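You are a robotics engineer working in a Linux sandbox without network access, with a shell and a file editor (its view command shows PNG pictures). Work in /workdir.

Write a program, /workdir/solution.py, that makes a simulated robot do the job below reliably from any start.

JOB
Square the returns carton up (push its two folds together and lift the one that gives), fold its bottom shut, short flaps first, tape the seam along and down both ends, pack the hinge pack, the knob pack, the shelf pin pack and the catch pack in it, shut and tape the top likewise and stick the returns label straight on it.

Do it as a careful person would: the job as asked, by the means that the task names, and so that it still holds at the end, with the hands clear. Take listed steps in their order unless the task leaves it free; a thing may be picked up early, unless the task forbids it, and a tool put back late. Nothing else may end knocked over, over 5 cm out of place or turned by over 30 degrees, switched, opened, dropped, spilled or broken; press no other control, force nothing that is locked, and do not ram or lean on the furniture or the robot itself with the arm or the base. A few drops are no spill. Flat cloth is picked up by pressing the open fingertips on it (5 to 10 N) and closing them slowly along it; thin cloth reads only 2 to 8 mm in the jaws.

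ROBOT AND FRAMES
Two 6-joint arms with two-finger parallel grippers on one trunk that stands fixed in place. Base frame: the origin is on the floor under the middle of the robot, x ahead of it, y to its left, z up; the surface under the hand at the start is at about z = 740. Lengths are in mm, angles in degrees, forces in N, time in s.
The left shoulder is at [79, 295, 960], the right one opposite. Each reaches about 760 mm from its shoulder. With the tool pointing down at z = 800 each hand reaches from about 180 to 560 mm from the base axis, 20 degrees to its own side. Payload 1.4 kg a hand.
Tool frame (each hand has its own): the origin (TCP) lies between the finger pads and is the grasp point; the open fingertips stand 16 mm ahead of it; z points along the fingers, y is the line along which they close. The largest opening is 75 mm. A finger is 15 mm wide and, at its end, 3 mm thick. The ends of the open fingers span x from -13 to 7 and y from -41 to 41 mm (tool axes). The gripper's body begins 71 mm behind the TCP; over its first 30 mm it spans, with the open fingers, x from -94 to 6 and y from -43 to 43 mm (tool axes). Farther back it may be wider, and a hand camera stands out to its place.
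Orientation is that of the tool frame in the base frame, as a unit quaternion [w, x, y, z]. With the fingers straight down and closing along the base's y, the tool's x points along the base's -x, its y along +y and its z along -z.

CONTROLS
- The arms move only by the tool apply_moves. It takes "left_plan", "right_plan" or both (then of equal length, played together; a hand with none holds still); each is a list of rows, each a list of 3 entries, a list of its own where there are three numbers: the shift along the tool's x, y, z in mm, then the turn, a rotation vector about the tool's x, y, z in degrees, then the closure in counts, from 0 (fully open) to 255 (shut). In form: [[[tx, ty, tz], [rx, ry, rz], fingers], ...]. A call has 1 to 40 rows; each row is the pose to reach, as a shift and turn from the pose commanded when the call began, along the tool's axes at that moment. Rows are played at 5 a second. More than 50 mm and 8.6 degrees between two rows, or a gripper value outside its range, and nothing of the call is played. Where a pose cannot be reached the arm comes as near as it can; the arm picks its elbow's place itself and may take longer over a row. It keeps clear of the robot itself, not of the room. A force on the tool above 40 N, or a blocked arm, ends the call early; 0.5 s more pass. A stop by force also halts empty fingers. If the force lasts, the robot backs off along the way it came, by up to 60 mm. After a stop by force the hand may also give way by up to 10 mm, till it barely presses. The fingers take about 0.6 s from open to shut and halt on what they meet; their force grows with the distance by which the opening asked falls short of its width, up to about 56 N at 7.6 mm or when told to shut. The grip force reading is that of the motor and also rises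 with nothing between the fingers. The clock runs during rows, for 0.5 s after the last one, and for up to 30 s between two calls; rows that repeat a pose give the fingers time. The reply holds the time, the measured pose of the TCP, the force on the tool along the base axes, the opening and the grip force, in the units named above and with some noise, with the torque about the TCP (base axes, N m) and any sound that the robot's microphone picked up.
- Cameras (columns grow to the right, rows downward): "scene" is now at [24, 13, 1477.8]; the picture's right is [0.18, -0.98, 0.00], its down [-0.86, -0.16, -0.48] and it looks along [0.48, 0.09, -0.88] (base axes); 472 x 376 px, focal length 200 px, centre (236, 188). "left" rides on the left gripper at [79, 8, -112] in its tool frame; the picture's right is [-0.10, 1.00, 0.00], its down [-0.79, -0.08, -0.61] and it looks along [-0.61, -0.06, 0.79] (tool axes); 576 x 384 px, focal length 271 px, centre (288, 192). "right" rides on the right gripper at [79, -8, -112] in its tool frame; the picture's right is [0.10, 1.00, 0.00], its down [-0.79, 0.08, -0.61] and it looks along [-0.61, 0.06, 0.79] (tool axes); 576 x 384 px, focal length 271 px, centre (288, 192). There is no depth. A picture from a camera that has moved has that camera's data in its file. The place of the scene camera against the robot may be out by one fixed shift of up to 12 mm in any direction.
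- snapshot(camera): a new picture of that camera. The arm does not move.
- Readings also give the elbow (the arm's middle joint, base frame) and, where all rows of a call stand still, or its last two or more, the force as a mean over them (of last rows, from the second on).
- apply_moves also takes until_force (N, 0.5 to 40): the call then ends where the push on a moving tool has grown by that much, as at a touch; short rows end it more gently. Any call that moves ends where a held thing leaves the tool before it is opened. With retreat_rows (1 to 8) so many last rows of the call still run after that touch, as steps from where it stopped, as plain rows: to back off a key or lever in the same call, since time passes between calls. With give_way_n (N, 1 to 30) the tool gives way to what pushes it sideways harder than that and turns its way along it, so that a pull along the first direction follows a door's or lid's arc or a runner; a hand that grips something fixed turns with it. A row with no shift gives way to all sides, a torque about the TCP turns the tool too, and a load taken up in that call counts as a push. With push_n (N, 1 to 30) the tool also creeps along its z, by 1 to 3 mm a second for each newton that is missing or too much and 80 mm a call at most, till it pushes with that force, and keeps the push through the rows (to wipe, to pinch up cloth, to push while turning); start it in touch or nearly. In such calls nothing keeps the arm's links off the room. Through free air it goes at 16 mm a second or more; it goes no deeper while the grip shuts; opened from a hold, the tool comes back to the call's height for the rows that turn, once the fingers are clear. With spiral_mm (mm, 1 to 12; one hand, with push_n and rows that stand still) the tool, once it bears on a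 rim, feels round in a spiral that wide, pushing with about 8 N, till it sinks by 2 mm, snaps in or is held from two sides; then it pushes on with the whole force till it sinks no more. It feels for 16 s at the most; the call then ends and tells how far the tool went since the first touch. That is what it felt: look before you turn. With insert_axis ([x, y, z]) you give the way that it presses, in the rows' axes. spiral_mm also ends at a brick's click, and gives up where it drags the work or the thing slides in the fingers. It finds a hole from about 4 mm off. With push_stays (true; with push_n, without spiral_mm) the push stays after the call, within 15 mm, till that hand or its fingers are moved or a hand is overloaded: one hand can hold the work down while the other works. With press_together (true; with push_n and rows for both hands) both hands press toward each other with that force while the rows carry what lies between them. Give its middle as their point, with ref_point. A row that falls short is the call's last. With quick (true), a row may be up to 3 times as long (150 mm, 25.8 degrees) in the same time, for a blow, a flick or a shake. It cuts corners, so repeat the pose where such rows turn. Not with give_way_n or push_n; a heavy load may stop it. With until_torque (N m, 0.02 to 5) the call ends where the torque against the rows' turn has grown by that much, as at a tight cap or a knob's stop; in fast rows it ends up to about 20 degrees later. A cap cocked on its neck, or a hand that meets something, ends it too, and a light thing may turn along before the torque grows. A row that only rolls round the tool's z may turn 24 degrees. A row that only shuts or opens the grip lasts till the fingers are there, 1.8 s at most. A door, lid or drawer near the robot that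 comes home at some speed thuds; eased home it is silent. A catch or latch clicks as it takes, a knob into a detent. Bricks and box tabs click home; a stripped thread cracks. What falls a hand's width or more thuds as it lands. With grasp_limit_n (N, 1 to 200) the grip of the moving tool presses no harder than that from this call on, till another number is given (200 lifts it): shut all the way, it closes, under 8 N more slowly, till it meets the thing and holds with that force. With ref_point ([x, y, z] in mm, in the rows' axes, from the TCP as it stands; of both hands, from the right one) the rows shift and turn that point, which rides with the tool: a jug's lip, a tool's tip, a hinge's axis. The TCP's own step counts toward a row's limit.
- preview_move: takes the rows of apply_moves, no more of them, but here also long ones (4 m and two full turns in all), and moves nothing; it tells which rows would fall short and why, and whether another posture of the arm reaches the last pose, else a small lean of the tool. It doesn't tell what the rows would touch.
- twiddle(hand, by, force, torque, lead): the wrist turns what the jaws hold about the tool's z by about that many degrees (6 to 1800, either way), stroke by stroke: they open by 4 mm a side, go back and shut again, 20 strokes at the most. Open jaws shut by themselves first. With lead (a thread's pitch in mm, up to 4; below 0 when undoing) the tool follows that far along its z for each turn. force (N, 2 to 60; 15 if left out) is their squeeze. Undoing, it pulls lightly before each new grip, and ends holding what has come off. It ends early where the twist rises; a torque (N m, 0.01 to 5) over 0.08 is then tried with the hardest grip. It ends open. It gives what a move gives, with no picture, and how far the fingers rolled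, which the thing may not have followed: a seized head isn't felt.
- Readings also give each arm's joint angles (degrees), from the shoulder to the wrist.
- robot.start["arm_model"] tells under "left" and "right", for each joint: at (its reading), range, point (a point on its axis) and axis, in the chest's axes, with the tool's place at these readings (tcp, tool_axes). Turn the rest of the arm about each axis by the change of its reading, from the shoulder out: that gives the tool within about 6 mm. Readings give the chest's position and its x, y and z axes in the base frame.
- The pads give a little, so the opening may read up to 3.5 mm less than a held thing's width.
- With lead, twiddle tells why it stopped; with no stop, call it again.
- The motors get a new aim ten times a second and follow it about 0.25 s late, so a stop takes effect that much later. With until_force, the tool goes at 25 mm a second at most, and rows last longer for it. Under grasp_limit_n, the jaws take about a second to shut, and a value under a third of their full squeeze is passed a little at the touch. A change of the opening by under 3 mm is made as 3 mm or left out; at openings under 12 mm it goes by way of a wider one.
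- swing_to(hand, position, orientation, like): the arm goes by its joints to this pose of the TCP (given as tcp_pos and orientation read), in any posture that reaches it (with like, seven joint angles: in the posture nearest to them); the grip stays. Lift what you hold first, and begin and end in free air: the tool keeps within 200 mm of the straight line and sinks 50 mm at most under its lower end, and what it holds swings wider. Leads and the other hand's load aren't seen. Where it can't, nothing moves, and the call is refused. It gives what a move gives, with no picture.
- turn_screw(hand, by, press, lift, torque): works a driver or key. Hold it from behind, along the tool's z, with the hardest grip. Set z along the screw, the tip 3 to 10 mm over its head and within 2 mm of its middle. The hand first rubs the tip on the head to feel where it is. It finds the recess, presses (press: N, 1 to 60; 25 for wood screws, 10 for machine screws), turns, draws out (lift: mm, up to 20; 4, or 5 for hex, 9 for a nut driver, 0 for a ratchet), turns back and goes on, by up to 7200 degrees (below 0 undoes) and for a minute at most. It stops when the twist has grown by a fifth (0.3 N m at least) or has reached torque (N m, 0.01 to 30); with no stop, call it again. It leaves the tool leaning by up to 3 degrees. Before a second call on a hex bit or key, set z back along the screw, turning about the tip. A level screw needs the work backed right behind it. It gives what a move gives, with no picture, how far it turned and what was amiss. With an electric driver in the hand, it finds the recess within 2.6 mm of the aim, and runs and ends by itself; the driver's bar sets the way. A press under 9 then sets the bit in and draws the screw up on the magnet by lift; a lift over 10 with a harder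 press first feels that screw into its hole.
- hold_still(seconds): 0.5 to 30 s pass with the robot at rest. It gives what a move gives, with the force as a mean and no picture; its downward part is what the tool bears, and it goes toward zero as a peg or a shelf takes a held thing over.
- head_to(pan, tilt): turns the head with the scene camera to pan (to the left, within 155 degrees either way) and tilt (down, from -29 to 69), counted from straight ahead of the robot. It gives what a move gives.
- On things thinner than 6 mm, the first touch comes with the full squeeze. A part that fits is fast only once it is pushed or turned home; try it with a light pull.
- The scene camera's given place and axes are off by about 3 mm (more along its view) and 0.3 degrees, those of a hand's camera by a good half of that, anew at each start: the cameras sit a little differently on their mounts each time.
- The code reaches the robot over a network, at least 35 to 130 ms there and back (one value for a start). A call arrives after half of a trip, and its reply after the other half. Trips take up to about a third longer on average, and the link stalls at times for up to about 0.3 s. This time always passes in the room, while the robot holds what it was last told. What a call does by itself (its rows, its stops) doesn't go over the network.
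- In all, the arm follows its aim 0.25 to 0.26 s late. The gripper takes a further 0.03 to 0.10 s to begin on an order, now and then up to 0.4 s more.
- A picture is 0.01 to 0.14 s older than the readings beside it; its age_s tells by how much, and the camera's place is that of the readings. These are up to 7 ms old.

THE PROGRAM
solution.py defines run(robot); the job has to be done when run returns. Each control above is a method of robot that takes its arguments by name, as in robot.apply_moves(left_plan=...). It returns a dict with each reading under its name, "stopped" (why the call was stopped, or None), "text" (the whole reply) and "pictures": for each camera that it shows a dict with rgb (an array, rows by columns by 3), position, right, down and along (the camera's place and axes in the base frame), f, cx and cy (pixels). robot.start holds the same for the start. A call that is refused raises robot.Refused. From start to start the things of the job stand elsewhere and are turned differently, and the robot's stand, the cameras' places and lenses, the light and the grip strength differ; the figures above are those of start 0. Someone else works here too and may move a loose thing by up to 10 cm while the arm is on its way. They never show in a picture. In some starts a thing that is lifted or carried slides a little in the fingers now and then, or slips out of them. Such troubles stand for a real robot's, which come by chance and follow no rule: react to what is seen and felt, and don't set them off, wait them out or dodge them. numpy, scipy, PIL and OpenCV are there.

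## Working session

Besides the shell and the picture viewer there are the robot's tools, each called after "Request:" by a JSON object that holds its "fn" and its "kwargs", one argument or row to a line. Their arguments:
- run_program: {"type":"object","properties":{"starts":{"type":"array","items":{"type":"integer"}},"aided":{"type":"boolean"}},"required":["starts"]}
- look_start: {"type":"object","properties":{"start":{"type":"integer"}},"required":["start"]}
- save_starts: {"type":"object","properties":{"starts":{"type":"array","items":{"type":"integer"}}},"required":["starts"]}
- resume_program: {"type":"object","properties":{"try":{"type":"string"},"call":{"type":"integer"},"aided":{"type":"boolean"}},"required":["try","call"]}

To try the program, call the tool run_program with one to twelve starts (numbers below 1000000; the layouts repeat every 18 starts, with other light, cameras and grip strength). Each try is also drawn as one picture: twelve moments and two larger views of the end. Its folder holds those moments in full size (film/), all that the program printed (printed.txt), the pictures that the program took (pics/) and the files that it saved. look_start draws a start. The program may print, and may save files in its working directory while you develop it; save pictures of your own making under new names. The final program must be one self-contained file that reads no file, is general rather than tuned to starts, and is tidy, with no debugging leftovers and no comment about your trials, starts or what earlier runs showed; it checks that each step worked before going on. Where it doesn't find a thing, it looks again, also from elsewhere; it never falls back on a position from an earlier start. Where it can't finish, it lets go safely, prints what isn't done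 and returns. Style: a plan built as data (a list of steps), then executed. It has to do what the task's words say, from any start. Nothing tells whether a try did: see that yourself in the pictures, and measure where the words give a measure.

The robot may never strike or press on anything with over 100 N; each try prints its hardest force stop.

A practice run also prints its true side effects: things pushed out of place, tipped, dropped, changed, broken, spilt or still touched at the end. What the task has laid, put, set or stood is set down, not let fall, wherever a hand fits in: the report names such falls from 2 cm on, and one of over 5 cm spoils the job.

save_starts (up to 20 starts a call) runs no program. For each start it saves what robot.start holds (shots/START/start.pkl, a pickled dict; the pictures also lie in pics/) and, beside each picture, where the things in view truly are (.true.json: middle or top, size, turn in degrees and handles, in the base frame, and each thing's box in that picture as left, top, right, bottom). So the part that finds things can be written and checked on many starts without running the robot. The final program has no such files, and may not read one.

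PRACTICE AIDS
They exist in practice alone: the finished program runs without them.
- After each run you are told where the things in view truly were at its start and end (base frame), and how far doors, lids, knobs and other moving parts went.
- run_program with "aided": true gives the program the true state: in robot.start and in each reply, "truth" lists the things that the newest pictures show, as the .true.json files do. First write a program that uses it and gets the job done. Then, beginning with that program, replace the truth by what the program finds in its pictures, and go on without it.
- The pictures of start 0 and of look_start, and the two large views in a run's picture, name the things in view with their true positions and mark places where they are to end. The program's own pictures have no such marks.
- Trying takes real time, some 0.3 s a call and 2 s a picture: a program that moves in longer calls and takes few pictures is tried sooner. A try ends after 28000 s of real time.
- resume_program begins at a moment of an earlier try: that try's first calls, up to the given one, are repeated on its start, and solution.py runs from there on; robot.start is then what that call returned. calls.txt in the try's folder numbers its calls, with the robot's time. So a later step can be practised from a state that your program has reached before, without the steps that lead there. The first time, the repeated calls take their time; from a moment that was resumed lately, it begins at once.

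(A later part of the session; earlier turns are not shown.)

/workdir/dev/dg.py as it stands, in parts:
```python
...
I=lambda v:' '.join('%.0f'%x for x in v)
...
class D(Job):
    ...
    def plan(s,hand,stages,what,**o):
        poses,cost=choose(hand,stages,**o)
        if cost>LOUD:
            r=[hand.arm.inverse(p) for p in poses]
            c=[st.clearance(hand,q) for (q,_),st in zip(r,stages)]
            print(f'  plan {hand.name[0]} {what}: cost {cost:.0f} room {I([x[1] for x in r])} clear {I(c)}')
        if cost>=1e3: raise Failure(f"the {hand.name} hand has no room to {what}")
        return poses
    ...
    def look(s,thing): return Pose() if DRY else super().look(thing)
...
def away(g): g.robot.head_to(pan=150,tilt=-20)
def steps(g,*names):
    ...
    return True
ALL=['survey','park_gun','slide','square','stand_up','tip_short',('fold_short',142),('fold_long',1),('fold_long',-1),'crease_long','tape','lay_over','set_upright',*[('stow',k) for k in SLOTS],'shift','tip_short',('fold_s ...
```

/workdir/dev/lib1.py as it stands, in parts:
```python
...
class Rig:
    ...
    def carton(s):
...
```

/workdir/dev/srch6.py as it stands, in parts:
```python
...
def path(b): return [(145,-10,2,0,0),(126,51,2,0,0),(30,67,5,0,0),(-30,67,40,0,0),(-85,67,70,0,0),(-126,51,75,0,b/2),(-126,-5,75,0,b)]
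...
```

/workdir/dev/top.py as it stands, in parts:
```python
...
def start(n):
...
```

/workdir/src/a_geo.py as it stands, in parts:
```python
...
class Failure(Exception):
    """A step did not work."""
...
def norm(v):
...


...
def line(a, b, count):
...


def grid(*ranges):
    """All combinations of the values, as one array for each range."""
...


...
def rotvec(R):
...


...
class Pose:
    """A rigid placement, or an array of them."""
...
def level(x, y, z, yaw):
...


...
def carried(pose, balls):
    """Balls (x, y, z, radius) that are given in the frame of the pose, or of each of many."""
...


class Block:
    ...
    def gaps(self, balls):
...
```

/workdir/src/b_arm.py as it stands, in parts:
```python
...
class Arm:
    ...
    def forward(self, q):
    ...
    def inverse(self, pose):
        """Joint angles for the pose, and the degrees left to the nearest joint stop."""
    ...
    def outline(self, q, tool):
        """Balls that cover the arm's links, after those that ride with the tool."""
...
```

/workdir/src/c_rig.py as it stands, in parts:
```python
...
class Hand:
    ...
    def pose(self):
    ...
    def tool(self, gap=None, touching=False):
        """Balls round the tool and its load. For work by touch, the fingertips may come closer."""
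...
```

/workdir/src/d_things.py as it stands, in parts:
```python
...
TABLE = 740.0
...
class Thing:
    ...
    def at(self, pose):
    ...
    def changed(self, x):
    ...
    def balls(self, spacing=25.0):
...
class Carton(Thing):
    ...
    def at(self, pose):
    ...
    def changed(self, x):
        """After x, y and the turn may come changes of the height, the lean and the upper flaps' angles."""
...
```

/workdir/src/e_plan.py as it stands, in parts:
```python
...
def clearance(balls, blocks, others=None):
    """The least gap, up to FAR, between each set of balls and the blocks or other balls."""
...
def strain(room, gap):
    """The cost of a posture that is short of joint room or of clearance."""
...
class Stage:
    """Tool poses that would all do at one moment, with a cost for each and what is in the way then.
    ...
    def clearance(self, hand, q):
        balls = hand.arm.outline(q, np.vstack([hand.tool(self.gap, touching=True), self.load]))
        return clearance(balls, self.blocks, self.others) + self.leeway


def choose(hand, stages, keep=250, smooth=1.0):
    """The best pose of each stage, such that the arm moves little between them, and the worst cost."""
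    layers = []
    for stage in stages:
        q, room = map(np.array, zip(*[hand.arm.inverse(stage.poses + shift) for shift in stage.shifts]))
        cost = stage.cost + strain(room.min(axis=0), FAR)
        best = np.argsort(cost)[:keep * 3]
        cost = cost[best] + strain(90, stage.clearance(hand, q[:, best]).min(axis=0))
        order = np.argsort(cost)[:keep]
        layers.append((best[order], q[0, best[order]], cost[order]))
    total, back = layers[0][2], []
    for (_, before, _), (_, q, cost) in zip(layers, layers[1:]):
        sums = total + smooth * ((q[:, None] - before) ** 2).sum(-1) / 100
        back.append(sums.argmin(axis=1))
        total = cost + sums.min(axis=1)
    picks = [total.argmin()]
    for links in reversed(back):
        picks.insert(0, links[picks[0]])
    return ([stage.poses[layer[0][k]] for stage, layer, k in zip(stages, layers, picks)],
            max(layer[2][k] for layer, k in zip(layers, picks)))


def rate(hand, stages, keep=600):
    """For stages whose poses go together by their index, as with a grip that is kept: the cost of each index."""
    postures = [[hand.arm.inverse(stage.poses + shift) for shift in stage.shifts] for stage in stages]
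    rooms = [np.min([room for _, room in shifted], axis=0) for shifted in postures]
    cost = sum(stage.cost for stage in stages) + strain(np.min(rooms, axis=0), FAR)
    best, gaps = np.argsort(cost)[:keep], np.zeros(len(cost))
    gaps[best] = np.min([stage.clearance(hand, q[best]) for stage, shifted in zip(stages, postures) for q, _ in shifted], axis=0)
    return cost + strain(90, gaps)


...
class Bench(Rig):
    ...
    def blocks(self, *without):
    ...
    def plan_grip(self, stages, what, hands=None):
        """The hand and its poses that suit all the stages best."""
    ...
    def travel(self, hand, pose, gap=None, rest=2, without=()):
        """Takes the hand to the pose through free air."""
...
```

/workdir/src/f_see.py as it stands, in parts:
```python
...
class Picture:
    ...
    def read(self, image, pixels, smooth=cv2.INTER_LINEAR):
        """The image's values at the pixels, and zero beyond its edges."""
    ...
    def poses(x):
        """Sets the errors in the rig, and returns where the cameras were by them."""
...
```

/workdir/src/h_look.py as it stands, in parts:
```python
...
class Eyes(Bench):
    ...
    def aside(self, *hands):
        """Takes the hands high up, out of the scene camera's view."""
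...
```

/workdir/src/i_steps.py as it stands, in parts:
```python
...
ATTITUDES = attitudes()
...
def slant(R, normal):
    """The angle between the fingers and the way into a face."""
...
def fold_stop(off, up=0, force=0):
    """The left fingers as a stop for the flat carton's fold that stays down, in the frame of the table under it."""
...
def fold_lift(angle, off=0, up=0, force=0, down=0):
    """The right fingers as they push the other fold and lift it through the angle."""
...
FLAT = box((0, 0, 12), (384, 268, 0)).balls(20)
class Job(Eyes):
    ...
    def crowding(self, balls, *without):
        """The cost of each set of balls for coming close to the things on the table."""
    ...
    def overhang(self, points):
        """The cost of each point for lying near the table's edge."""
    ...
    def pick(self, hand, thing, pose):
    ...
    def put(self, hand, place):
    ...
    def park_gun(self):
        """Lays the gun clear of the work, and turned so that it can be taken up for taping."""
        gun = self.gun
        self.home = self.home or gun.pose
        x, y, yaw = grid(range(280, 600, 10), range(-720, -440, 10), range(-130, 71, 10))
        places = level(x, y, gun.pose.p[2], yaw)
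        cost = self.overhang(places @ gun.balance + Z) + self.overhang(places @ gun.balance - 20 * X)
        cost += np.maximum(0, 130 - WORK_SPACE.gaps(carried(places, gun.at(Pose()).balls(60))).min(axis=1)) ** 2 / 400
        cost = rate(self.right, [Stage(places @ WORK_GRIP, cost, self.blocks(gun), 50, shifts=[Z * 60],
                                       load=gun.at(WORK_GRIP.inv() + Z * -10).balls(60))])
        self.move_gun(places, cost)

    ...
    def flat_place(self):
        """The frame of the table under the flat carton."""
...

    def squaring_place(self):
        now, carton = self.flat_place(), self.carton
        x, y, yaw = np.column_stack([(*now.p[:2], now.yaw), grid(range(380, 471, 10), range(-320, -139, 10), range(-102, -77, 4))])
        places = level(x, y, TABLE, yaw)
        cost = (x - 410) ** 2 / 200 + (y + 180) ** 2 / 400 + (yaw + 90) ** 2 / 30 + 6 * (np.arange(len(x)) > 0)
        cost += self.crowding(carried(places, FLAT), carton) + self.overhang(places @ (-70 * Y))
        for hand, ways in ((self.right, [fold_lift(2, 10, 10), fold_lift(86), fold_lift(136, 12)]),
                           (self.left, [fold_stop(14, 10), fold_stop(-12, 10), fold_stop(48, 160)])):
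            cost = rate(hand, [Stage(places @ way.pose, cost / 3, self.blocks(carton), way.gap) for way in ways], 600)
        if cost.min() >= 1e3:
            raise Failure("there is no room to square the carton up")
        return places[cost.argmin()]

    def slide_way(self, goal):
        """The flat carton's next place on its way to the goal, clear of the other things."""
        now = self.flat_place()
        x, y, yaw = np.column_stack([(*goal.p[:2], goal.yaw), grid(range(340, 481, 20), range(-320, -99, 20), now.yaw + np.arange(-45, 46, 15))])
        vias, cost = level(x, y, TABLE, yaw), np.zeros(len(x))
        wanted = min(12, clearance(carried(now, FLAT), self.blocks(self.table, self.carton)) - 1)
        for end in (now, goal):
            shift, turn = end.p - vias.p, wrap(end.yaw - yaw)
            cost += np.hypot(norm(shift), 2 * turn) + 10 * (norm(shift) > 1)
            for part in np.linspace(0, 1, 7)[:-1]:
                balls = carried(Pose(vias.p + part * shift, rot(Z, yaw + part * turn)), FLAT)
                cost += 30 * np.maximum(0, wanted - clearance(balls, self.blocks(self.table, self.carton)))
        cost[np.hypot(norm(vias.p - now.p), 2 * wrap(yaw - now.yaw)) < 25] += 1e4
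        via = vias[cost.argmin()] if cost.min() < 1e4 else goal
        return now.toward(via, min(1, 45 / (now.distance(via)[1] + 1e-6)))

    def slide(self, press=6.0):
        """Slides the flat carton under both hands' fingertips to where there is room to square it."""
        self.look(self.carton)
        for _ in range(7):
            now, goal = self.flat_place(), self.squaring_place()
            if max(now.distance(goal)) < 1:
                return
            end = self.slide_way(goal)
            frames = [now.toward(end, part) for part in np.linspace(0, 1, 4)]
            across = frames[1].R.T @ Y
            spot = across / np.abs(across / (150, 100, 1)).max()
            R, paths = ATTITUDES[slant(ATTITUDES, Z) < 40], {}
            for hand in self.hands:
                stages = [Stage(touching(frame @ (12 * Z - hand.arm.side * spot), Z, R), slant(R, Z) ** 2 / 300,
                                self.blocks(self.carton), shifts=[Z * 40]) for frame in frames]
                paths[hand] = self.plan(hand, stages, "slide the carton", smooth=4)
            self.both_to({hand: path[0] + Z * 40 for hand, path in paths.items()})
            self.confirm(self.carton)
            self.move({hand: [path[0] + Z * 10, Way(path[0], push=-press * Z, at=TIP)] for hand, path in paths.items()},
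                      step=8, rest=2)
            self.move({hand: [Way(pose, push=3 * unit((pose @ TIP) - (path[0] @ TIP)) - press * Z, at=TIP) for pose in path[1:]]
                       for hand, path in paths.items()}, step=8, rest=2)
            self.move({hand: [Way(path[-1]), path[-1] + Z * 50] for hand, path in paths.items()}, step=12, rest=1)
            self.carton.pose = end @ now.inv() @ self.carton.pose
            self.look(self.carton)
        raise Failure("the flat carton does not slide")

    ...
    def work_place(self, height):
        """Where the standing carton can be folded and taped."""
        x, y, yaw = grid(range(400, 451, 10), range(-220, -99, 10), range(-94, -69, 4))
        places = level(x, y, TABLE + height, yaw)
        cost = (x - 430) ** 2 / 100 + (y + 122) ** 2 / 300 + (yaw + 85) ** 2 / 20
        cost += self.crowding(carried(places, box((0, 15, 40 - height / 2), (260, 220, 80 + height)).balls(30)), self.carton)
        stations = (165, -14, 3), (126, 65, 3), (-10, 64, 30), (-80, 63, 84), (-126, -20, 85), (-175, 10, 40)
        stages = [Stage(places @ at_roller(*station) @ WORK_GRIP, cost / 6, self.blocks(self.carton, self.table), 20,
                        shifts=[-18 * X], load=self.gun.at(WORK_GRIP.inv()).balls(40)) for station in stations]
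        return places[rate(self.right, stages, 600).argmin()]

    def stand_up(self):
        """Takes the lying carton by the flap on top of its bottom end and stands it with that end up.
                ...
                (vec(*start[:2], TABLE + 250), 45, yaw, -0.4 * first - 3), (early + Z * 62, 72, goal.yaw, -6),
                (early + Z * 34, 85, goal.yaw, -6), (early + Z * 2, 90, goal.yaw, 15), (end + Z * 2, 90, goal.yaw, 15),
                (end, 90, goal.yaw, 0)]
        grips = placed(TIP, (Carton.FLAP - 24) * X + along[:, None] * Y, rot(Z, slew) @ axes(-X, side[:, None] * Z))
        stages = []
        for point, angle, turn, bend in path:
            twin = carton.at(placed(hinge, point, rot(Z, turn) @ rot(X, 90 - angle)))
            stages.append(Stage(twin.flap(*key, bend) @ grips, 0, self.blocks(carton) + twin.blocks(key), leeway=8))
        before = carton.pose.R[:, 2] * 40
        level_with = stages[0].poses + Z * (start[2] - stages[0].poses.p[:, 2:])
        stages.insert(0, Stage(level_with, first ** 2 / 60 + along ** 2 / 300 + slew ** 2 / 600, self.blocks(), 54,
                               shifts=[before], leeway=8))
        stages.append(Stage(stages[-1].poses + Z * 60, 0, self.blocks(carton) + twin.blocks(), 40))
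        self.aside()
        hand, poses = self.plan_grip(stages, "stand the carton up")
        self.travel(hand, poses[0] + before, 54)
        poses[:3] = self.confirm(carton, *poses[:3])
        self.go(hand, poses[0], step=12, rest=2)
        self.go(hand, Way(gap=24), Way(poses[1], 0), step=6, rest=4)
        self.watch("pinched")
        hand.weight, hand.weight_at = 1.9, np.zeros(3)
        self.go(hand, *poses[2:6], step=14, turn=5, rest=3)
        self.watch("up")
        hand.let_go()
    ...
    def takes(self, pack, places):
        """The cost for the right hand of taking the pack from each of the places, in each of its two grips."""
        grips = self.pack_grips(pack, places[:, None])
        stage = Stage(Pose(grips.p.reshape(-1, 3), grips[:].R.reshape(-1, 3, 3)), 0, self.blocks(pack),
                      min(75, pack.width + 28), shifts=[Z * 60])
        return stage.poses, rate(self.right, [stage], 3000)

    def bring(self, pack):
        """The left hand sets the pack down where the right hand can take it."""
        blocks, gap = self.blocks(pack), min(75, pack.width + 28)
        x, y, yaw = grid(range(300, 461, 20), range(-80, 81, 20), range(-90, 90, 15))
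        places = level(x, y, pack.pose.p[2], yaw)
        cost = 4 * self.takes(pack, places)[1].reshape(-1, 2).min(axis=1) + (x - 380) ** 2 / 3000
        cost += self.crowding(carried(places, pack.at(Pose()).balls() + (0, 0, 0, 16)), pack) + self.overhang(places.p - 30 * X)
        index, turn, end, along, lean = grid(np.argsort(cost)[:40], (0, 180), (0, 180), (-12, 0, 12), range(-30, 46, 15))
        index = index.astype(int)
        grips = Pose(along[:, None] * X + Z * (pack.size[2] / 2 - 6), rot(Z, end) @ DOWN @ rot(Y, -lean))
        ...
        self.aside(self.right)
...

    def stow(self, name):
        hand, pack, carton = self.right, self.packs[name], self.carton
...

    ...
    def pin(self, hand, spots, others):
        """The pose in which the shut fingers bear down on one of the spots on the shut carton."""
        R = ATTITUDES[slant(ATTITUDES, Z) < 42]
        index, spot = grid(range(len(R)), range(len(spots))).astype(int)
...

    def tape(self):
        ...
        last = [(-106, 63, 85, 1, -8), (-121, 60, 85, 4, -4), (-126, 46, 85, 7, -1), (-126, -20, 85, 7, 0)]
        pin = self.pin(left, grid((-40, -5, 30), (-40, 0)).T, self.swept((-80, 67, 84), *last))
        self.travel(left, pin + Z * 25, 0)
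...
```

View /tmp/a.png

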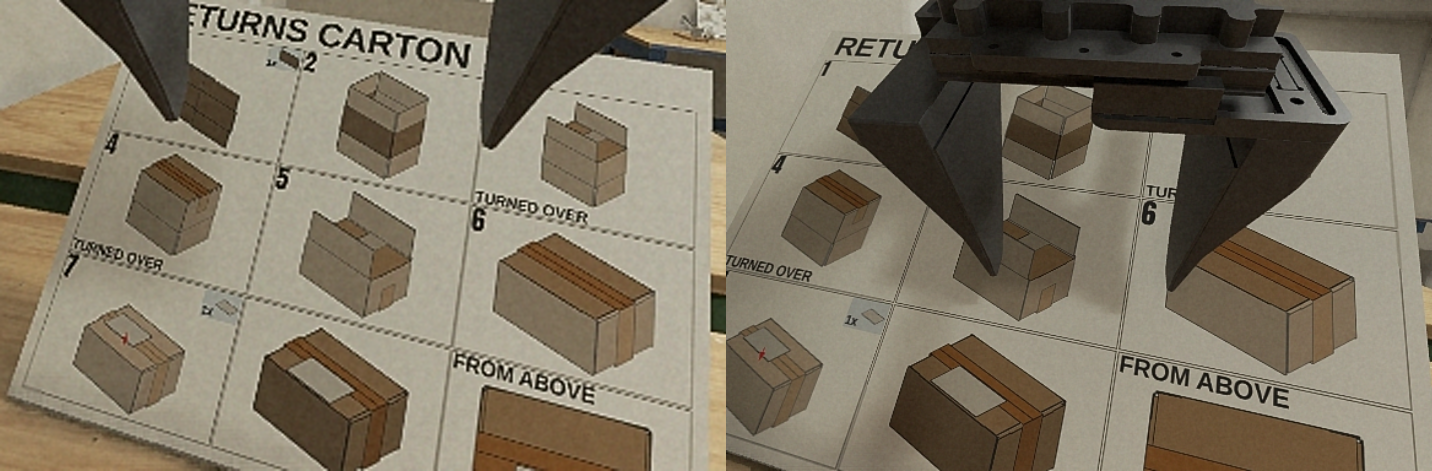

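```bash
cd /workdir; cat > /tmp/t3.py <<'E'
import sys; sys.path.insert(0,'/workdir/dev')
from top import *
for n in (3,7):
  g=start(n); g.park_gun(); carton=g.carton; self=g
  x, y, yaw = grid(range(360, 471, 10), range(-340, -139, 20), [-90])
  places = level(x, y, TABLE, yaw)
  C=[self.crowding(carried(places, FLAT), carton)]
  for hand, ways in ((self.right, [fold_lift(2, 10, 10), fold_lift(86), fold_lift(136, 12)]),(self.left, [fold_stop(14, 10), fold_stop(-12, 10), fold_stop(48, 160)])):
      C.append(rate(hand, [Stage(places @ way.pose, 0, self.blocks(carton), way.gap) for way in ways], 600))
  C=np.minimum(999,np.array(C)).reshape(3,12,-1)
  for i in range(0,9): print(360+10*i,' | '.join(' '.join('%3.0f'%v for v in C[k,i]) for k in range(3)))
E
python3 /tmp/t3.py
```

```text
360   0   0   0  30 999 999 999 999 999 999 999 | 999  25  10   2   0   0   0   0   0   0   0 |   6  20  28  47  47  28   8   0   0   2  12
370   0   0   0 999 999 999 999 999 999 999 999 | 999 999  14   4   0   0   0   0   0   0   0 |  11  20  41  47  47  47  20   0  13  18  38
380   0   0   0  27 999 999 999 999 999 999 999 | 999 999  20   7   1   0   0   0   0   0   0 |   6  20  46 999 999 999  28  11 999 999 999
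390  20  21  21 999 999 999 999 999 999 999 999 | 999 999  28  11   3   0   0   0   0   0   0 |   6  22  34 999 999 999 999  40 999 999 999
400 999 999 999 999 999 999 999 999 999 999 999 | 999 999 999  17   5   1   0   0   0   0   0 |   8  20  47 999 999 999 999 999 999 999 999
410 999 999 999 999 999 999 999 999 999 999 999 | 999 999 999  25   9   2   0   0   0   0   0 |   4  20  28 999 999 999 999 999 999 999 999
420 999 999 999 999 999 999 999 999 999 999 999 | 999 999 999 999  15   5   0   0   0   0   0 |  10  28  47 999 999 999 999 999 999 999 999
430 999 999 999 999 999 999 999 999 999 999 999 | 999 999 999 999  25   9   2   0   0   0   0 |   5  20  28  47 999 999 999 999 999 999 999
440 999 999 999 999 999 999 999 999 999 999 999 | 999 999 999 999 999  16   4   0   0   0   0 |   4  12  28  47 999 999 999 999 999 999 999
360   0   0   0   0   0   0   0 999 999 999 999 | 999  25  10   2   0   0   0   0   0   0   0 |   0   0   0   0   0   0  10  21  13  35 999
370   0   0   0   0   0   0   0 999 999 999 999 | 999 999  14   4   0   0   0   0   0   0   0 |   0   0   0   0   0   0  41 999 999 999  45
380   0   0   0   0   0   0   0 999 999 999 999 | 999 999  20   7   1   0   0   0   0   0   0 |   0   0   0   0  13  15  47 999 999 999 999
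390   0   0   0   0   0   0   0 999 999 999 999 | 999 999  28  11   3   0   0   0   0   0   0 |   0   0   0   0 999 999 999 999 999 999 999
400   0   0   0   0   0   0   0 999 999 999 999 | 999 999 999  17   5   1   0   0   0   0   0 |   0   0   0   0 999 999 999 999 999 999 999
410   0   0   0   0   0   0   0 999 999 999 999 | 999 999 999  25   9   2   0   0   0   0   0 |   0   0   0   8 999 999 999 999 999 999 999
420   0   0   0   0   0   0   0  38 999 999 999 | 999 999 999 999  15   5   0   0   0   0   0 |   0   0   0  25 999 999 999 999 999 999 999
430   0   0   0   0   0   0   0 999 999 999 999 | 999 999 999 999  25   9   2   0   0   0   0 |   0   0   0 999 999 999 999 999 999 999 999
440   0   0   0   0   0   0   0 999 999 999 999 | 999 999 999 999 999  16   4   0   0   0   0 |   4   0   0 999 999 999 999 999 999 999 999
```

```bash
cd /workdir; cat > /tmp/t3.py <<'E'
import sys; sys.path.insert(0,'/workdir/dev')
from top import *
g=start(5); g.things=[g.table,g.carton]; c=g.carton
W=level(435,-125,874,-88); g.work_place=lambda h:W
class Got(Exception): pass
def pg(stages,what,hands=None): raise Got(rate(g.left,stages).min())
g.plan_grip=pg
for lean in (0,20):
 for x in (350,370,390,410,430,450):
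  o=''
  for yaw in (-106,-98,-90,-82):
    for y in (-320,-280,-240,-200,-160):
        c.pose,c.lean=level(x,y,TABLE,yaw)@Pose((12-78,0,84),rot(X,90)),0
        c2=c.changed((0,0,0,0,lean)); c.pose,c.lean=c2.pose,c2.lean
        try: g.stand_up()
        except Got as e: o+=' %3.0f'%min(999,e.args[0])
    o+=' |'
  print(lean,x,o)
E
python3 /tmp/t3.py
```

```text
0 350   52  52  52  55  69 |  68  68  71  79 999 | 999 999 999 999 999 | 999 999 999 999 999 |
0 370   52  52  52  52  61 |  52  52  52  56  67 | 999 999 999 999 999 | 999 999 999 999 999 |
0 390   35  35  39  49  55 |  52  52  52  54  61 |  52  52  52  54  61 | 999 999 999  68  68 |
0 410   19  28  37  44  51 |  35  35  37  47  55 |  52  52  52  53  58 | 999  55  52  52  56 |
0 430   18  24  34  39  45 |  31  35  36  43  51 |  38  35  35  41  49 |  66  52  52  52  55 |
0 450   18  21  31  36  39 |  18  21  32  39  48 |  35  35  35  39  49 |  52  43  35  35  42 |
20 350  999 999 999 999 999 | 999 999 999 999 999 | 999 999 999 999 999 | 999 999 999 999 999 |
20 370   59  59  60  62  66 | 999 999 999 999 999 | 999 999 999 999 999 | 999 999 999 999 999 |
20 390   51  53  59  60  62 |  59  59  59  62  66 | 999 999 999 999 999 | 999 999 999 999 999 |
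20 410   33  36  37  40  52 |  51  52  59  61  65 |  59  59  59  60  66 | 999 999  81  65  65 |
20 430   17  20  27  37  45 |  36  36  36  37  46 |  51  38  39  42  48 | 999  79  59  53  49 |
20 450   13  20  24  37  40 |  19  19  31  37  42 |  36  36  36  37  39 | 999  59  40  39  42 |
```

```bash
cd /workdir; cat > /tmp/t3.py <<'E'
import sys; sys.path.insert(0,'/workdir/dev')
from top import *
g=start(5); g.things=[g.table,g.carton]; c=g.carton
W=level(435,-125,874,-88); g.work_place=lambda h:W
class Got(Exception): pass
def pg(stages,what,hands=None):
  first, along, slew, side = grid((0, 10, 20, 30), range(-60, 61, 20), range(-70, 71, 10), (1, -1))
  for hand in g.hands:
    R=[];C=[];K=[]
    for st in stages:
      for sh in st.shifts:
        q,r=hand.arm.inverse(st.poses+sh); R.append(r); C.append(st.clearance(hand,q)); K.append((q,st))
    R=np.array(R);C=np.array(C)
    for i in np.argsort(-np.minimum(R.min(0),C.min(0)))[:4]:
        q,st=K[C[:,i].argmin()]; b=hand.arm.outline(q[i],hand.tool(st.gap,True)); m=min((bl.gaps(b).min(),k,bl.gaps(b).argmin()) for k,bl in enumerate(st.blocks))
        print(hand.name,first[i],along[i],slew[i],side[i],I(R[:,i]),'|',I(C[:,i]),'blk',m[1],m[2],I(b[m[2]]),'q',I(q[i]))
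  raise Got()
g.plan_grip=pg
c.pose,c.lean=level(380,-310,TABLE,-90)@Pose((12-78,0,84),rot(X,90)),0
c2=c.changed((0,0,0,0,15)); c.pose,c.lean=c2.pose,c2.lean
try: g.stand_up()
except Got: pass
E
python3 /tmp/t3.py; grep -h "pinched\|## .* 136\|== square" runs/0[45]*/log.txt | tail -12 | cut -c1-150
```

```text
left 30.0 -60.0 -70.0 1.0 29 28 38 52 72 38 32 39 37 31 31 | 7 -2 22 14 10 7 7 6 6 7 40 blk 1 181 113 78 1087 63 q 76 35 126 -60 93 -58
left 30.0 -40.0 -70.0 1.0 32 31 40 54 67 39 27 41 38 32 28 | 10 -7 16 12 8 11 11 0 0 13 40 blk 1 180 108 84 1112 68 q 77 37 121 -57 94 -58
left 20.0 -60.0 -70.0 1.0 22 21 28 46 72 38 32 39 37 31 31 | 1 -10 13 10 9 7 7 6 6 7 40 blk 1 181 107 71 1073 63 q 78 38 127 -67 96 -67
left 30.0 -20.0 -70.0 1.0 35 33 42 56 61 35 22 42 40 34 23 | 3 -13 9 18 20 15 15 13 13 14 40 blk 1 180 109 72 1107 68 q 77 40 115 -55 94 -58
right 10.0 -20.0 50.0 1.0 9 17 9 15 9 17 -0 31 25 15 -0 | -3 -3 -1 0 0 0 0 -1 -1 1 12 blk 0 166 162 -416 913 30 q -56 30 147 67 19 -55
right 20.0 -20.0 50.0 1.0 14 20 14 19 7 17 -0 31 25 15 -0 | -5 5 -1 -2 -1 0 0 -1 -1 1 12 blk 10 164 233 -386 913 30 q -44 17 148 40 16 -7
right 20.0 0.0 50.0 1.0 16 23 16 17 2 13 -5 31 29 11 -5 | -1 10 1 4 5 3 3 0 0 2 9 blk 10 164 233 -406 913 30 q -48 22 141 52 18 -19
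right 10.0 0.0 50.0 1.0 11 15 11 17 4 13 -5 31 29 11 -5 | 1 5 5 4 4 3 3 0 0 2 9 blk 8 152 461 -251 1001 8 q -2 34 81 57 39 83
== square at call 22, clock 58, real 48
== square at call 42, clock 67, real 59
== square at call 38, clock 67, real 62
   ## 43 pinched mid 407 -122 831 yaw -91 z -100 2 9 dz -5 lw 78.2 F 1 -2 -0 | -2 0 -1 bb=-5
== squared at call 37, clock 70, real 60
   ## 42 pinched mid 408 -113 824 yaw -91 z -100 2 0 dz 0 lw 87.2 F -1 0 -0 | 0 1 -1 
   ## 54 pinched mid 394 -111 835 yaw -91 z -99 1 13 dz -1 lw 84.5 F 0 -0 -2 | 0 1 -1 bb=-21
   ## 54 pinched mid 394 -111 835 yaw -91 z -99 1 13 dz -0 lw 83.8 F -0 0 -1 | 0 -0 -1 bb=-21
   ## 96 136 mid 385 -120 874 yaw -70 z 0 0 100 dz 0 lw 89.1 F -2 -0 1 | 2 2 2 lb=139 rb=135
   ## 109 pinched mid 384 -120 874 yaw -69 z 0 0 100 dz 0 lw 87.7 F -0 1 0 | -1 -0 2 lb=98 rb=96
   ## 123 pinched mid 385 -121 874 yaw -69 z 0 0 100 dz 0 lw 88.2 F -1 3 0 | 1 -0 0 bb=36 lb=83 rb=88
```

```bash
cd /workdir; cp solution.py /tmp/sol_all.py; cat > solution.py <<'E'
import sys; sys.path.insert(0,'/workdir/dev')
from dg import *
def run(robot):
    g=D(robot); L,R=g.hands; g.aside()
    rng=np.random.default_rng(1); out=[]
    T=[(L,(76,35,126,-60,93,-58),(86,20,140,-60,93,-58)),(L,(76,35,126,-60,93,-58),(90,35,126,-60,93,-58)),(L,(60,17,149,-61,85,-63),(75,15,160,-70,85,-63)),(L,(60,17,149,-61,85,-63),(80,35,150,-75,85,-63)),
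       (R,(65,60,100,-70,150,-82),(82,72,105,-80,153,-82)),(R,(65,60,100,-70,150,-82),(78,82,85,-72,153,-82)),(R,(60,55,115,-70,150,-82),(76,68,118,-84,150,-82)),(R,(65,45,100,-50,140,-60),(88,45,100,-50,140,-60))]
    for h,a,b in T:
        q0=h.q; qs=np.vstack([line(q0,a,9)[1:],line(a,b,25)[1:]]); P=h.nominal.forward(qs)
        rows=[[p.p.tolist(),rotvec(p.R).tolist(),0] for k in range(len(qs)) for p in [h.sent.inv()@P[k]]]
        try: r=robot.preview_move(**{h.name+'_plan':rows}); t=r['text']
        except robot.Refused as e: t=str(e)
        B=h.nominal.outline(qs,h.tool(75))
        print(h.name,a,b,'\n  shelf',I(TRUNK[0].gaps(B).min(1)[7::2]),'\n  mast',I(TRUNK[1].gaps(B).min(1)[7::2]),'\n  ',t[:400])
    away(g)
E
```

```text
(no output)
```

Request:
{"fn": "run_program", "kwargs": {
  "starts": [5]
}}

```text
start 5: the program ran to its end; ended at 10 s after 11 calls; force stops 0; side effects: none; picture: runs/084_start5/film.png
truly, at the start (base frame, mm): returns carton middle [393.0, -97.0, 742.0], turned -90.0 degrees; hinge pack middle [292.0, 218.0, 760.0], turned 31.0 degrees; returns carton inside top [346.0, -97.0, 823.0], turned -90.0 degrees; knob pack middle [344.0, 339.0, 759.0], turned 170.0 degrees; shelf pin pack middle [500.0, 291.0, 755.0], turned 85.0 degrees; catch pack middle [422.0, 123.0, 757.0], turned 173.0 degrees; returns label middle [558.0, 144.0, 815.0], turned -94.0 degrees; returns carton left bottom flap middle [304.0, -67.0, 748.0], turned to 0.0 degrees (shut 90.0, open 0.0); returns carton front bottom flap middle [300.0, -97.0, 742.0], turned to 0.0 degrees (shut 90.0, open 0.0); returns carton left wall middle [394.0, -67.0, 748.0], turned to 2.0 degrees (shut 90.0, open 0.0); returns carton back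 bottom flap middle [299.0, -257.0, 751.0], turned to 0.0 degrees (shut 90.0, open 0.0); returns carton back wall middle [393.0, -257.0, 751.0], turned to 178.0 degrees (shut 90.0, open 0.0); returns carton left top flap middle [483.0, -67.0, 748.0], turned to 0.0 degrees (shut 90.0, open 0.0); returns carton front top flap middle [487.0, -97.0, 742.0], turned to 0.0 degrees (shut 90.0, open 0.0); returns carton back top flap middle [487.0, -257.0, 751.0], turned to 0.0 degrees (shut 90.0, open 0.0); label feeder middle [583.0, 142.0, 777.0], turned -94.0 degrees
truly, at the end (base frame, mm): returns carton middle [393.0, -97.0, 742.0], turned -90.0 degrees; hinge pack middle [292.0, 218.0, 760.0], turned 31.0 degrees; returns carton inside top [346.0, -97.0, 823.0], turned -90.0 degrees; knob pack middle [344.0, 339.0, 759.0], turned 170.0 degrees; shelf pin pack middle [500.0, 291.0, 755.0], turned 85.0 degrees; catch pack middle [422.0, 123.0, 757.0], turned 173.0 degrees; returns label middle [558.0, 144.0, 815.0], turned -94.0 degrees
truly, parts that move: returns carton left bottom flap turns from 90 (shut) to 0 (open) degrees: 0 at the start, 0 to 0 on the way, 0 at the end; returns carton front bottom flap turns from 90 (shut) to 0 (open) degrees: 0 at the start, 0 to 0 on the way, 0 at the end; returns carton left wall turns from 90 (shut) to 0 (open) degrees: 2 at the start, 2 to 2 on the way, 2 at the end; returns carton back bottom flap turns from 90 (shut) to 0 (open) degrees: 0 at the start, 0 to 0 on the way, 0 at the end; returns carton back wall turns from 90 (shut) to 0 (open) degrees: 178 at the start, 178 to 178 on the way, 178 at the end; returns carton left top flap turns from 90 (shut) to 0 (open) degrees: 0 at the start, 0 to 0 on the way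, 0 at the end; returns carton front top flap turns from 90 (shut) to 0 (open) degrees: 0 at the start, 0 to 0 on the way, 0 at the end; returns carton back top flap turns from 90 (shut) to 0 (open) degrees: 0 at the start, 0 to 0 on the way, 0 at the end
```

```bash
cd /workdir; ./lg 1 420
```

```text
/workdir/runs/084_start5
left (76, 35, 126, -60, 93, -58) (86, 20, 140, -60, 93, -58) 
  shelf -15 -14 -13 -14 -14 -14 -14 -15 -15 -14 -14 -15 -15 
  mast -8 -10 -12 -14 -17 -18 -21 -23 -25 -27 -30 -32 -33 
   every row is in reach
left (76, 35, 126, -60, 93, -58) (90, 35, 126, -60, 93, -58) 
  shelf -15 -15 -15 -17 -17 -18 -19 -19 -19 -19 -19 -19 -19 
  mast -8 -12 -17 -22 -26 -30 -35 -39 -43 -48 -53 -58 -63 
   left hand would fall short: row 12, 13, 14, 15, 16, 17, 18, 19, 20, 21, 22, 23, 24, 25, 26, 27, 28, 29, 30, 31, 32 (row 12: the arm would meet the robot's body; short by 4.0 mm and 0.0 degrees; no clear posture reaches the last pose from here)
left (60, 17, 149, -61, 85, -63) (75, 15, 160, -70, 85, -63) 
  shelf 20 11 4 2 -1 -8 -14 -15 -14 -15 -14 -14 -15 
  mast 69 66 63 60 57 54 51 44 34 25 16 7 -2 
   left hand would fall short: row 28, 29, 30, 31, 32 (row 28: the arm would meet the robot's body; short by 3.0 mm and 0.0 degrees; no clear posture reaches the last pose from here; it does with the tool turned by [25.0, 8.0, -14.0] degrees about the base axes)
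left (60, 17, 149, -61, 85, -63) (80, 35, 150, -75, 85, -63) 
  shelf 20 8 -3 -12 -12 -10 -21 -19 -25 -31 -38 -44 -43 
  mast 69 63 57 52 46 40 34 29 23 18 13 8 2 
   left hand would fall short: row 19, 20, 21, 22, 23, 24, 25, 26, 27, 28, 29, 30, 31, 32 (row 19: the arm would meet the robot's body; short by 11.0 mm and 1.0 degrees; no clear posture reaches the last pose from here)
right (65, 60, 100, -70, 150, -82) (82, 72, 105, -80, 153, -82) 
  shelf 13 2 -8 -19 -29 -40 -50 -56 -62 -68 -64 -58 -55 
  mast 37 31 26 20 14 8 2 -5 -11 -18 -24 -31 -38 
   right hand would fall short: row 12, 13, 14, 15, 16, 17, 18, 19, 20, 21, 22, 23, 24, 25, 26, 27, 28, 29, 30, 31, 32 (row 12: the arm would meet the robot's body; short by 7.0 mm and 1.0 degrees; no clear posture reaches the last pose from here)
right (65, 60, 100, -70, 150, -82) (78, 82, 85, -72, 153, -82) 
  shelf 13 4 -5 -14 -22 -29 -35 -44 -54 -63 -69 -65 -63 
  mast 37 34 30 27 23 19 14 10 5 0 -5 -10 -15 
   right hand would fall short: row 14, 15, 16, 17, 18, 19, 20, 21, 22, 23, 24, 25, 26, 27, 28, 29, 30, 31, 32 (row 14: the arm would meet the robot's body; short by 10.0 mm and 1.0 degrees; no clear posture reaches the last pose from here)
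right (60, 55, 115, -70, 150, -82) (76, 68, 118, -84, 150, -82) 
  shelf 19 10 2 -5 -14 -23 -32 -41 -50 -58 -63 -69 -64 
  mast 54 49 44 38 33 27 22 16 11 5 -0 -6 -12 
   right hand would fall short: row 14, 15, 16, 17, 18, 19, 20, 21, 22, 23, 24, 25, 26, 27, 28, 29, 30, 31, 32 (row 14: the arm would meet the robot's body; short by 9.0 mm and 1.0 degrees; no clear posture reaches the last pose from here)
right (65, 45, 100, -50, 140, -60) (88, 45, 100, -50, 140, -60) 
  shelf 63 55 49 43 38 36 35 35 35 35 22 9 1 
  mast 31 23 16 8 0 -8 -15 -23 -30 -37 -46 -55 -63 
   right hand would fall short: row 31, 32 (row 31: the arm would meet the other arm; short by 6.0 mm and 1.0 degrees; no clear posture reaches the last pose from here; it does with the tool turned by [5.0, -5.0, 13.0] degrees about the base axes)
```

```bash
cd /workdir; cp /tmp/sol_all.py solution.py; sed -i 's/^TRUNK = .*/TRUNK = [Block(Pose((30, 0, 885)), (240, 810, 30)), Block(Pose((15, 5, 1200)), (40, 40, 640))]/' src/d_things.py; cat > /tmp/t3.py <<'E'
import sys; sys.path.insert(0,'/workdir/dev')
from top import *
g=start(5); g.things=[g.table,g.carton]; c=g.carton
W=level(435,-125,874,-88); g.work_place=lambda h:W
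class Got(Exception): pass
def pg(stages,what,hands=None): raise Got(rate(g.left,stages).min())
g.plan_grip=pg
for lean in (0,12):
 for x in (350,370,390,410,430):
  o=''
  for yaw in (-106,-98,-90,-82):
    for y in (-320,-280,-240,-200,-160):
        c.pose,c.lean=level(x,y,TABLE,yaw)@Pose((12-78,0,84),rot(X,90)),0
        c2=c.changed((0,0,0,0,lean)); c.pose,c.lean=c2.pose,c2.lean
        try: g.stand_up()
        except Got as e: o+=' %3.0f'%min(999,e.args[0])
    o+=' |'
  print(lean,x,o)
E
python3 /tmp/t3.py
```

```text
0 350   52  52  52  55  69 |  57  57  58  63  80 | 999 999 999 999 999 | 999 999 999 999 999 |
0 370   48  52  52  52  61 |  52  52  52  56  67 |  71  71  71  71  74 | 999 999 999 999 999 |
0 390   30  35  39  49  55 |  52  52  52  54  61 |  52  52  52  54  61 |  64  64  64  64  64 |
0 410   19  28  37  44  51 |  35  35  37  47  55 |  52  52  52  53  58 |  52  52  52  52  56 |
0 430   18  24  34  39  45 |  18  30  36  43  51 |  35  35  35  41  49 |  50  50  50  50  50 |
12 350   57  57  58  61  67 | 999 999 999 999 999 | 999 999 999 999 999 | 999 999 999 999 999 |
12 370   57  57  57  58  64 |  64  64  64  64  66 | 999 999 999 999 999 | 999 999 999 999 999 |
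12 390   36  36  40  50  59 |  57  57  57  60  65 |  64  64  64  64  64 |  64  64  64  64  64 |
12 410   18  22  35  41  51 |  35  35  35  41  54 |  57  57  57  58  64 |  57  57  57  57  60 |
12 430   15  20  30  38  45 |  28  35  35  38  48 |  35  35  35  36  44 |  35  35  35  35  38 |
```

```bash
cd /workdir; python3 - <<'E'
p='src/e_plan.py'; s=open(p).read()
s=s.replace('''        balls = hand.arm.outline(q, np.vstack([hand.tool(self.gap, touching=True), self.load]))
        return clearance(balls, self.blocks, self.others) + self.leeway
''','''        tool = np.vstack([hand.tool(self.gap, touching=True), self.load])
        return self.leeway + np.concatenate([clearance(hand.arm.outline(q[k:k + 300], tool), self.blocks, self.others)
                                             for k in range(0, len(q), 300)])
''')
s=s.replace("strain(90, stage.clearance(hand, q[:, best]).min(axis=0))","strain(90, np.min([stage.clearance(hand, shifted[best]) for shifted in q], axis=0))")
s=s.replace("def rate(hand, stages, keep=600):","def rate(hand, stages, keep=2000):")
s=s.replace('''    best, gaps = np.argsort(cost)[:keep], np.zeros(len(cost))
''','''    best, gaps = np.argsort(cost)[:np.clip((cost < 1e3).sum(), 1, keep)], np.zeros(len(cost))
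''')
open(p,'w').write(s)
p='dev/dg.py'; s=open(p).read()
s=s.replace("st.clearance(hand,q) for","st.clearance(hand,q[None])[0] for")
s=s.replace("'park_gun','slide'","'park_gun','make_room','slide'")
open(p,'w').write(s)
p='src/i_steps.py'; s=open(p).read()
s=s.replace('''        cost += np.maximum(0, 130 - WORK''','''        cost += ((x - 350) ** 2 + (y + 640) ** 2) / 3000
        cost += np.maximum(0, 130 - WORK''')
old=s[s.index("    def squaring_place"):s.index("    def slide_way")]
new='''    def squaring_place(self, *without):
        """The best place to square the flat carton and to stand it up from, and its cost."""
        now, blocks = self.flat_place(), self.blocks(self.carton, *without)
        x, y, yaw = np.column_stack([(*now.p[:2], now.yaw), grid(range(370, 461, 10), range(-320, -139, 10), range(-102, -81, 4))])
        places = level(x, y, TABLE, yaw)
        cost = (x - 415) ** 2 / 200 + (y + 200) ** 2 / 600 + (yaw + 92) ** 2 / 30 + 8 * (np.arange(len(x)) > 0)
        cost += np.maximum(0, 400 - x + 2 * (yaw + 90)) ** 2 / 6
        cost += self.crowding(carried(places, FLAT), self.carton, *without) + self.overhang(places @ (-70 * Y))
        for hand, ways in ((self.right, [fold_lift(2, 10, 10), fold_lift(86), fold_lift(136, 12)]),
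                           (self.left, [fold_stop(14, 10), fold_stop(-12, 10), fold_stop(48, 160)])):
            cost = rate(hand, [Stage(places @ way.pose, cost / 3, blocks, way.gap) for way in ways])
        return places[cost.argmin()], cost.min()

    def make_room(self):
        """Moves packs to the left as long as they hinder the squaring."""
        packs = list(self.packs.values())
        ideal, least = self.squaring_place(*packs)
        while packs and self.squaring_place()[1] > least + 25:
            packs.sort(key=lambda pack: -norm(pack.pose.p - ideal @ (-150 * X)))
            x, y, yaw = grid(range(280, 541, 20), range(140, 381, 20), range(-90, 90, 30))
            places = level(x, y, packs[-1].pose.p[2], yaw)
            self.carry(packs.pop(), places, (x - 380) ** 2 / 2000 + (y - 220) ** 2 / 2000)

'''
s=s.replace(old,new)
s=s.replace('''            now, goal = self.flat_place(), self.squaring_place()
''','''            now, (goal, cost) = self.flat_place(), self.squaring_place()
            if cost >= 1e3:
                raise Failure("there is no room to square the carton up")
''')
old=s[s.index("    def bring(self"):s.index("    def stow")]
new='''    def carry(self, pack, places, cost):
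        """The left hand sets the pack down at the best of the places."""
        blocks, gap = self.blocks(pack), min(75, pack.width + 28)
        cost = cost + self.crowding(carried(places, pack.at(Pose()).balls() + (0, 0, 0, 22)), pack) + self.overhang(places.p - 30 * X)
        index, turn, end, along, lean = grid(np.argsort(cost)[:40], (0, 180), (0, 180), (-12, 0, 12), range(-30, 46, 15))
        index = index.astype(int)
        grips = Pose(along[:, None] * X + Z * (pack.size[2] / 2 - 6), rot(Z, end) @ DOWN @ rot(Y, -lean))
        places = places[index] @ Pose(R=rot(Z, turn))
        stages = [Stage(pack.pose @ grips, cost[index] + lean ** 2 / 400 + along ** 2 / 100, blocks, gap, shifts=[Z * 60]),
                  Stage(places @ grips, 0, blocks, gap, shifts=[Z * 55])]
        hand, (start, end) = self.plan_grip(stages, f"move the {pack.name}", [self.left])
        place = end @ start.inv() @ pack.pose
        self.aside(self.right)
        self.pick(hand, pack, start)
        self.put(hand, place)
        self.look(pack)

    def bring(self, pack):
        """Has the pack set down where the right hand can take it."""
        x, y, yaw = grid(range(300, 461, 20), range(-80, 81, 20), range(-90, 90, 15))
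        places = level(x, y, pack.pose.p[2], yaw)
        self.carry(pack, places, 4 * self.takes(pack, places)[1].reshape(-1, 2).min(axis=1) + (x - 380) ** 2 / 3000)

'''
s=s.replace(old,new)
s=s.replace("rate(self.right, [stage], 3000)","rate(self.right, [stage])").replace("rate(self.right, stages, 600)","rate(self.right, stages)")
s=s.replace('''self.blocks(), 54,
                               shifts=[before], leeway=8))''','''self.blocks(), 54, leeway=8))
        stages.append(Stage(level_with + before, 0, [b for b in self.blocks()], 54, leeway=-4))''')
s=s.replace('''        stages.append(Stage(level_with + before, 0, [b for b in self.blocks()], 54, leeway=-4))
        stages.append(Stage(stages[-1].poses + Z * 60, 0, self.blocks(carton) + twin.blocks(), 40))
''','''        stages.append(Stage(stages[-1].poses + Z * 60, 0, self.blocks(carton) + twin.blocks(), 40))
        stages.append(Stage(level_with + before, 0, self.blocks(), 54))
''')
s=s.replace("self.travel(hand, poses[0] + before, 54)","self.travel(hand, poses[-1], 54)")
s=s.replace("before = carton.pose.R[:, 2] * 40","before = carton.pose.R[:, 2] * 42")
s=s.replace("R = ATTITUDES[slant(ATTITUDES, Z) < 42]","R = ATTITUDES[slant(ATTITUDES, Z) < 52]")
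s=s.replace("grid((-40, -5, 30), (-40, 0)).T","grid((-60, -30, 0, 30), (-60, -30)).T")
open(p,'w').write(s)
E
cat > drall <<'E'
#!/bin/bash
export OMP_NUM_THREADS=1
L=(${@:-$(seq 0 17)}); h=$(( (${#L[@]}+1)/2 ))
python3 -u ./dr ${L[@]:0:$h} > /tmp/dA.txt 2>&1 & 
: > /tmp/dB.txt; [ ${#L[@]} -gt 1 ] && python3 -u ./dr ${L[@]:$h} > /tmp/dB.txt 2>&1; wait
cat /tmp/dA.txt /tmp/dB.txt | sed -e 's/= survey //; s/= \(make_room\|square\|tip_short\|fold_short [0-9]*\|fold_long -*1\|crease_long\|stow [a-z ]*pack\|lay_over\|set_upright\) //g; s/ 769 / /; s/ 746 / /; s/ 874 / /; s/ 795 / /; s/= //g' | tr '\n' ' ' | sed 's/#### layout/\n/g; s/   */  /g' | cut -c1-${W:-420}
E
chmod +x drall; time LOUD=70 ./drall
```

```text
 0 park_gun 350 -660 20 slide 410 -230 -94 stand_up 450 -130 -86 tape  grip l move the catch pack: cost 1090 room 28 18 34 25 clear -3 30 20 28  FAILED stow no hand has room to move the catch pack 536.4000000000002 
 1 park_gun 350 -660 20 slide 400 -300 -98 stand_up 440 -150 -90 tape shift 400 -220 -94 tape stick_label return_gun 865.0000000000001 
 2 park_gun 350 -660 20 slide 410 -250 -94 stand_up 440 -130 -90 tape shift 430 -220 -94 tape stick_label return_gun 880.6000000000008 
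 3 park_gun 350 -660 20  FAILED slide the flat carton does not slide 127.4 
 4 park_gun 350 -660 20 slide 420 -220 -94 stand_up 450 -130 -86 tape shift 450 -200 -94 tape stick_label return_gun 893.0000000000003 
 5 park_gun 350 -660 20 slide 410 -210 -90 stand_up 450 -130 -86 tape shift 440 -220 -94 tape stick_label return_gun 882.4000000000005 
 6 park_gun 350 -660 20 slide 410 -230 -94 stand_up 450 -130 -86 tape shift 450 -200 -94 tape stick_label return_gun 887.0000000000002 
 7 park_gun 350 -660 20 slide 390 -270 -94 stand_up 430 -150 -90 tape shift 450 -200 -90 tape stick_label return_gun 865.6000000000001 
 8 park_gun 350 -660 20 slide 410 -200 -94 stand_up 450 -130 -86 tape shift 450 -200 -94 tape stick_label return_gun 885.8000000000003 
 9 park_gun 350 -660 20 slide 410 -250 -94 stand_up 430 -180 -90 tape  grip l move the shelf pin pack: cost 1093 room 43 41 50 52 clear -3 31 24 38  FAILED stow no hand has room to move the shelf pin pack 494.5999999999999 
 10 park_gun 350 -660 20 slide 410 -200 -94 stand_up 430 -130 -90 tape  grip l move the knob pack: cost 1185 room 13 21 40 31 clear 11 -11 32 40  FAILED stow no hand has room to move the knob pack 419.40000000000003 
 11 park_gun 350 -660 20 slide 410 -200 -94 stand_up 450 -130 -86 tape shift 440 -210 -94 tape stick_label return_gun 885.4000000000004 
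 12 park_gun 350 -660 20 slide 410 -200 -94 stand_up 440 -140 -86 tape shift 440 -220 -94 tape stick_label  FAILED return_gun no free way for the right hand 878.6000000000004 
 13 park_gun 350 -660 20 slide 410 -196 -92 stand_up 450 -130 -86 tape shift 450 -210 -90 tape stick_label  FAILED return_gun no free way for the right hand 897.2000000000003 
 14 park_gun 350 -660 20 slide 410 -200 -94 stand_up 440 -140 -86 tape shift 450 -200 -94 tape stick_label return_gun 889.6000000000004 
 15 park_gun 350 -660 20 slide 420 -200 -94 stand_up 450 -130 -86 tape shift 450 -200 -94 tape stick_label return_gun 861.2000000000002 
 16 park_gun 350 -660 20 slide 400 -280 -98 stand_up 440 -140 -90 tape shift 410 -200 -94 tape stick_label return_gun 880.6000000000003 
 17 park_gun 350 -660 20 slide 410 -270 -98 stand_up 440 -140 -86 tape shift 420 -200 -94 tape stick_label return_gun 871.2000000000002 
real	4m5.102s
user	7m49.448s
sys	0m4.609s
```

```bash
cd /workdir; cat > solution.py <<'E'
import sys; sys.path.insert(0,'/workdir/dev')
from dg import *
def run(robot):
    g=D(robot); L,R=g.hands; g.watching=True
    steps(g,*ALL[:6]); print(g.reading['clock'])
    away(g)
E
```

```text
(no output)
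```

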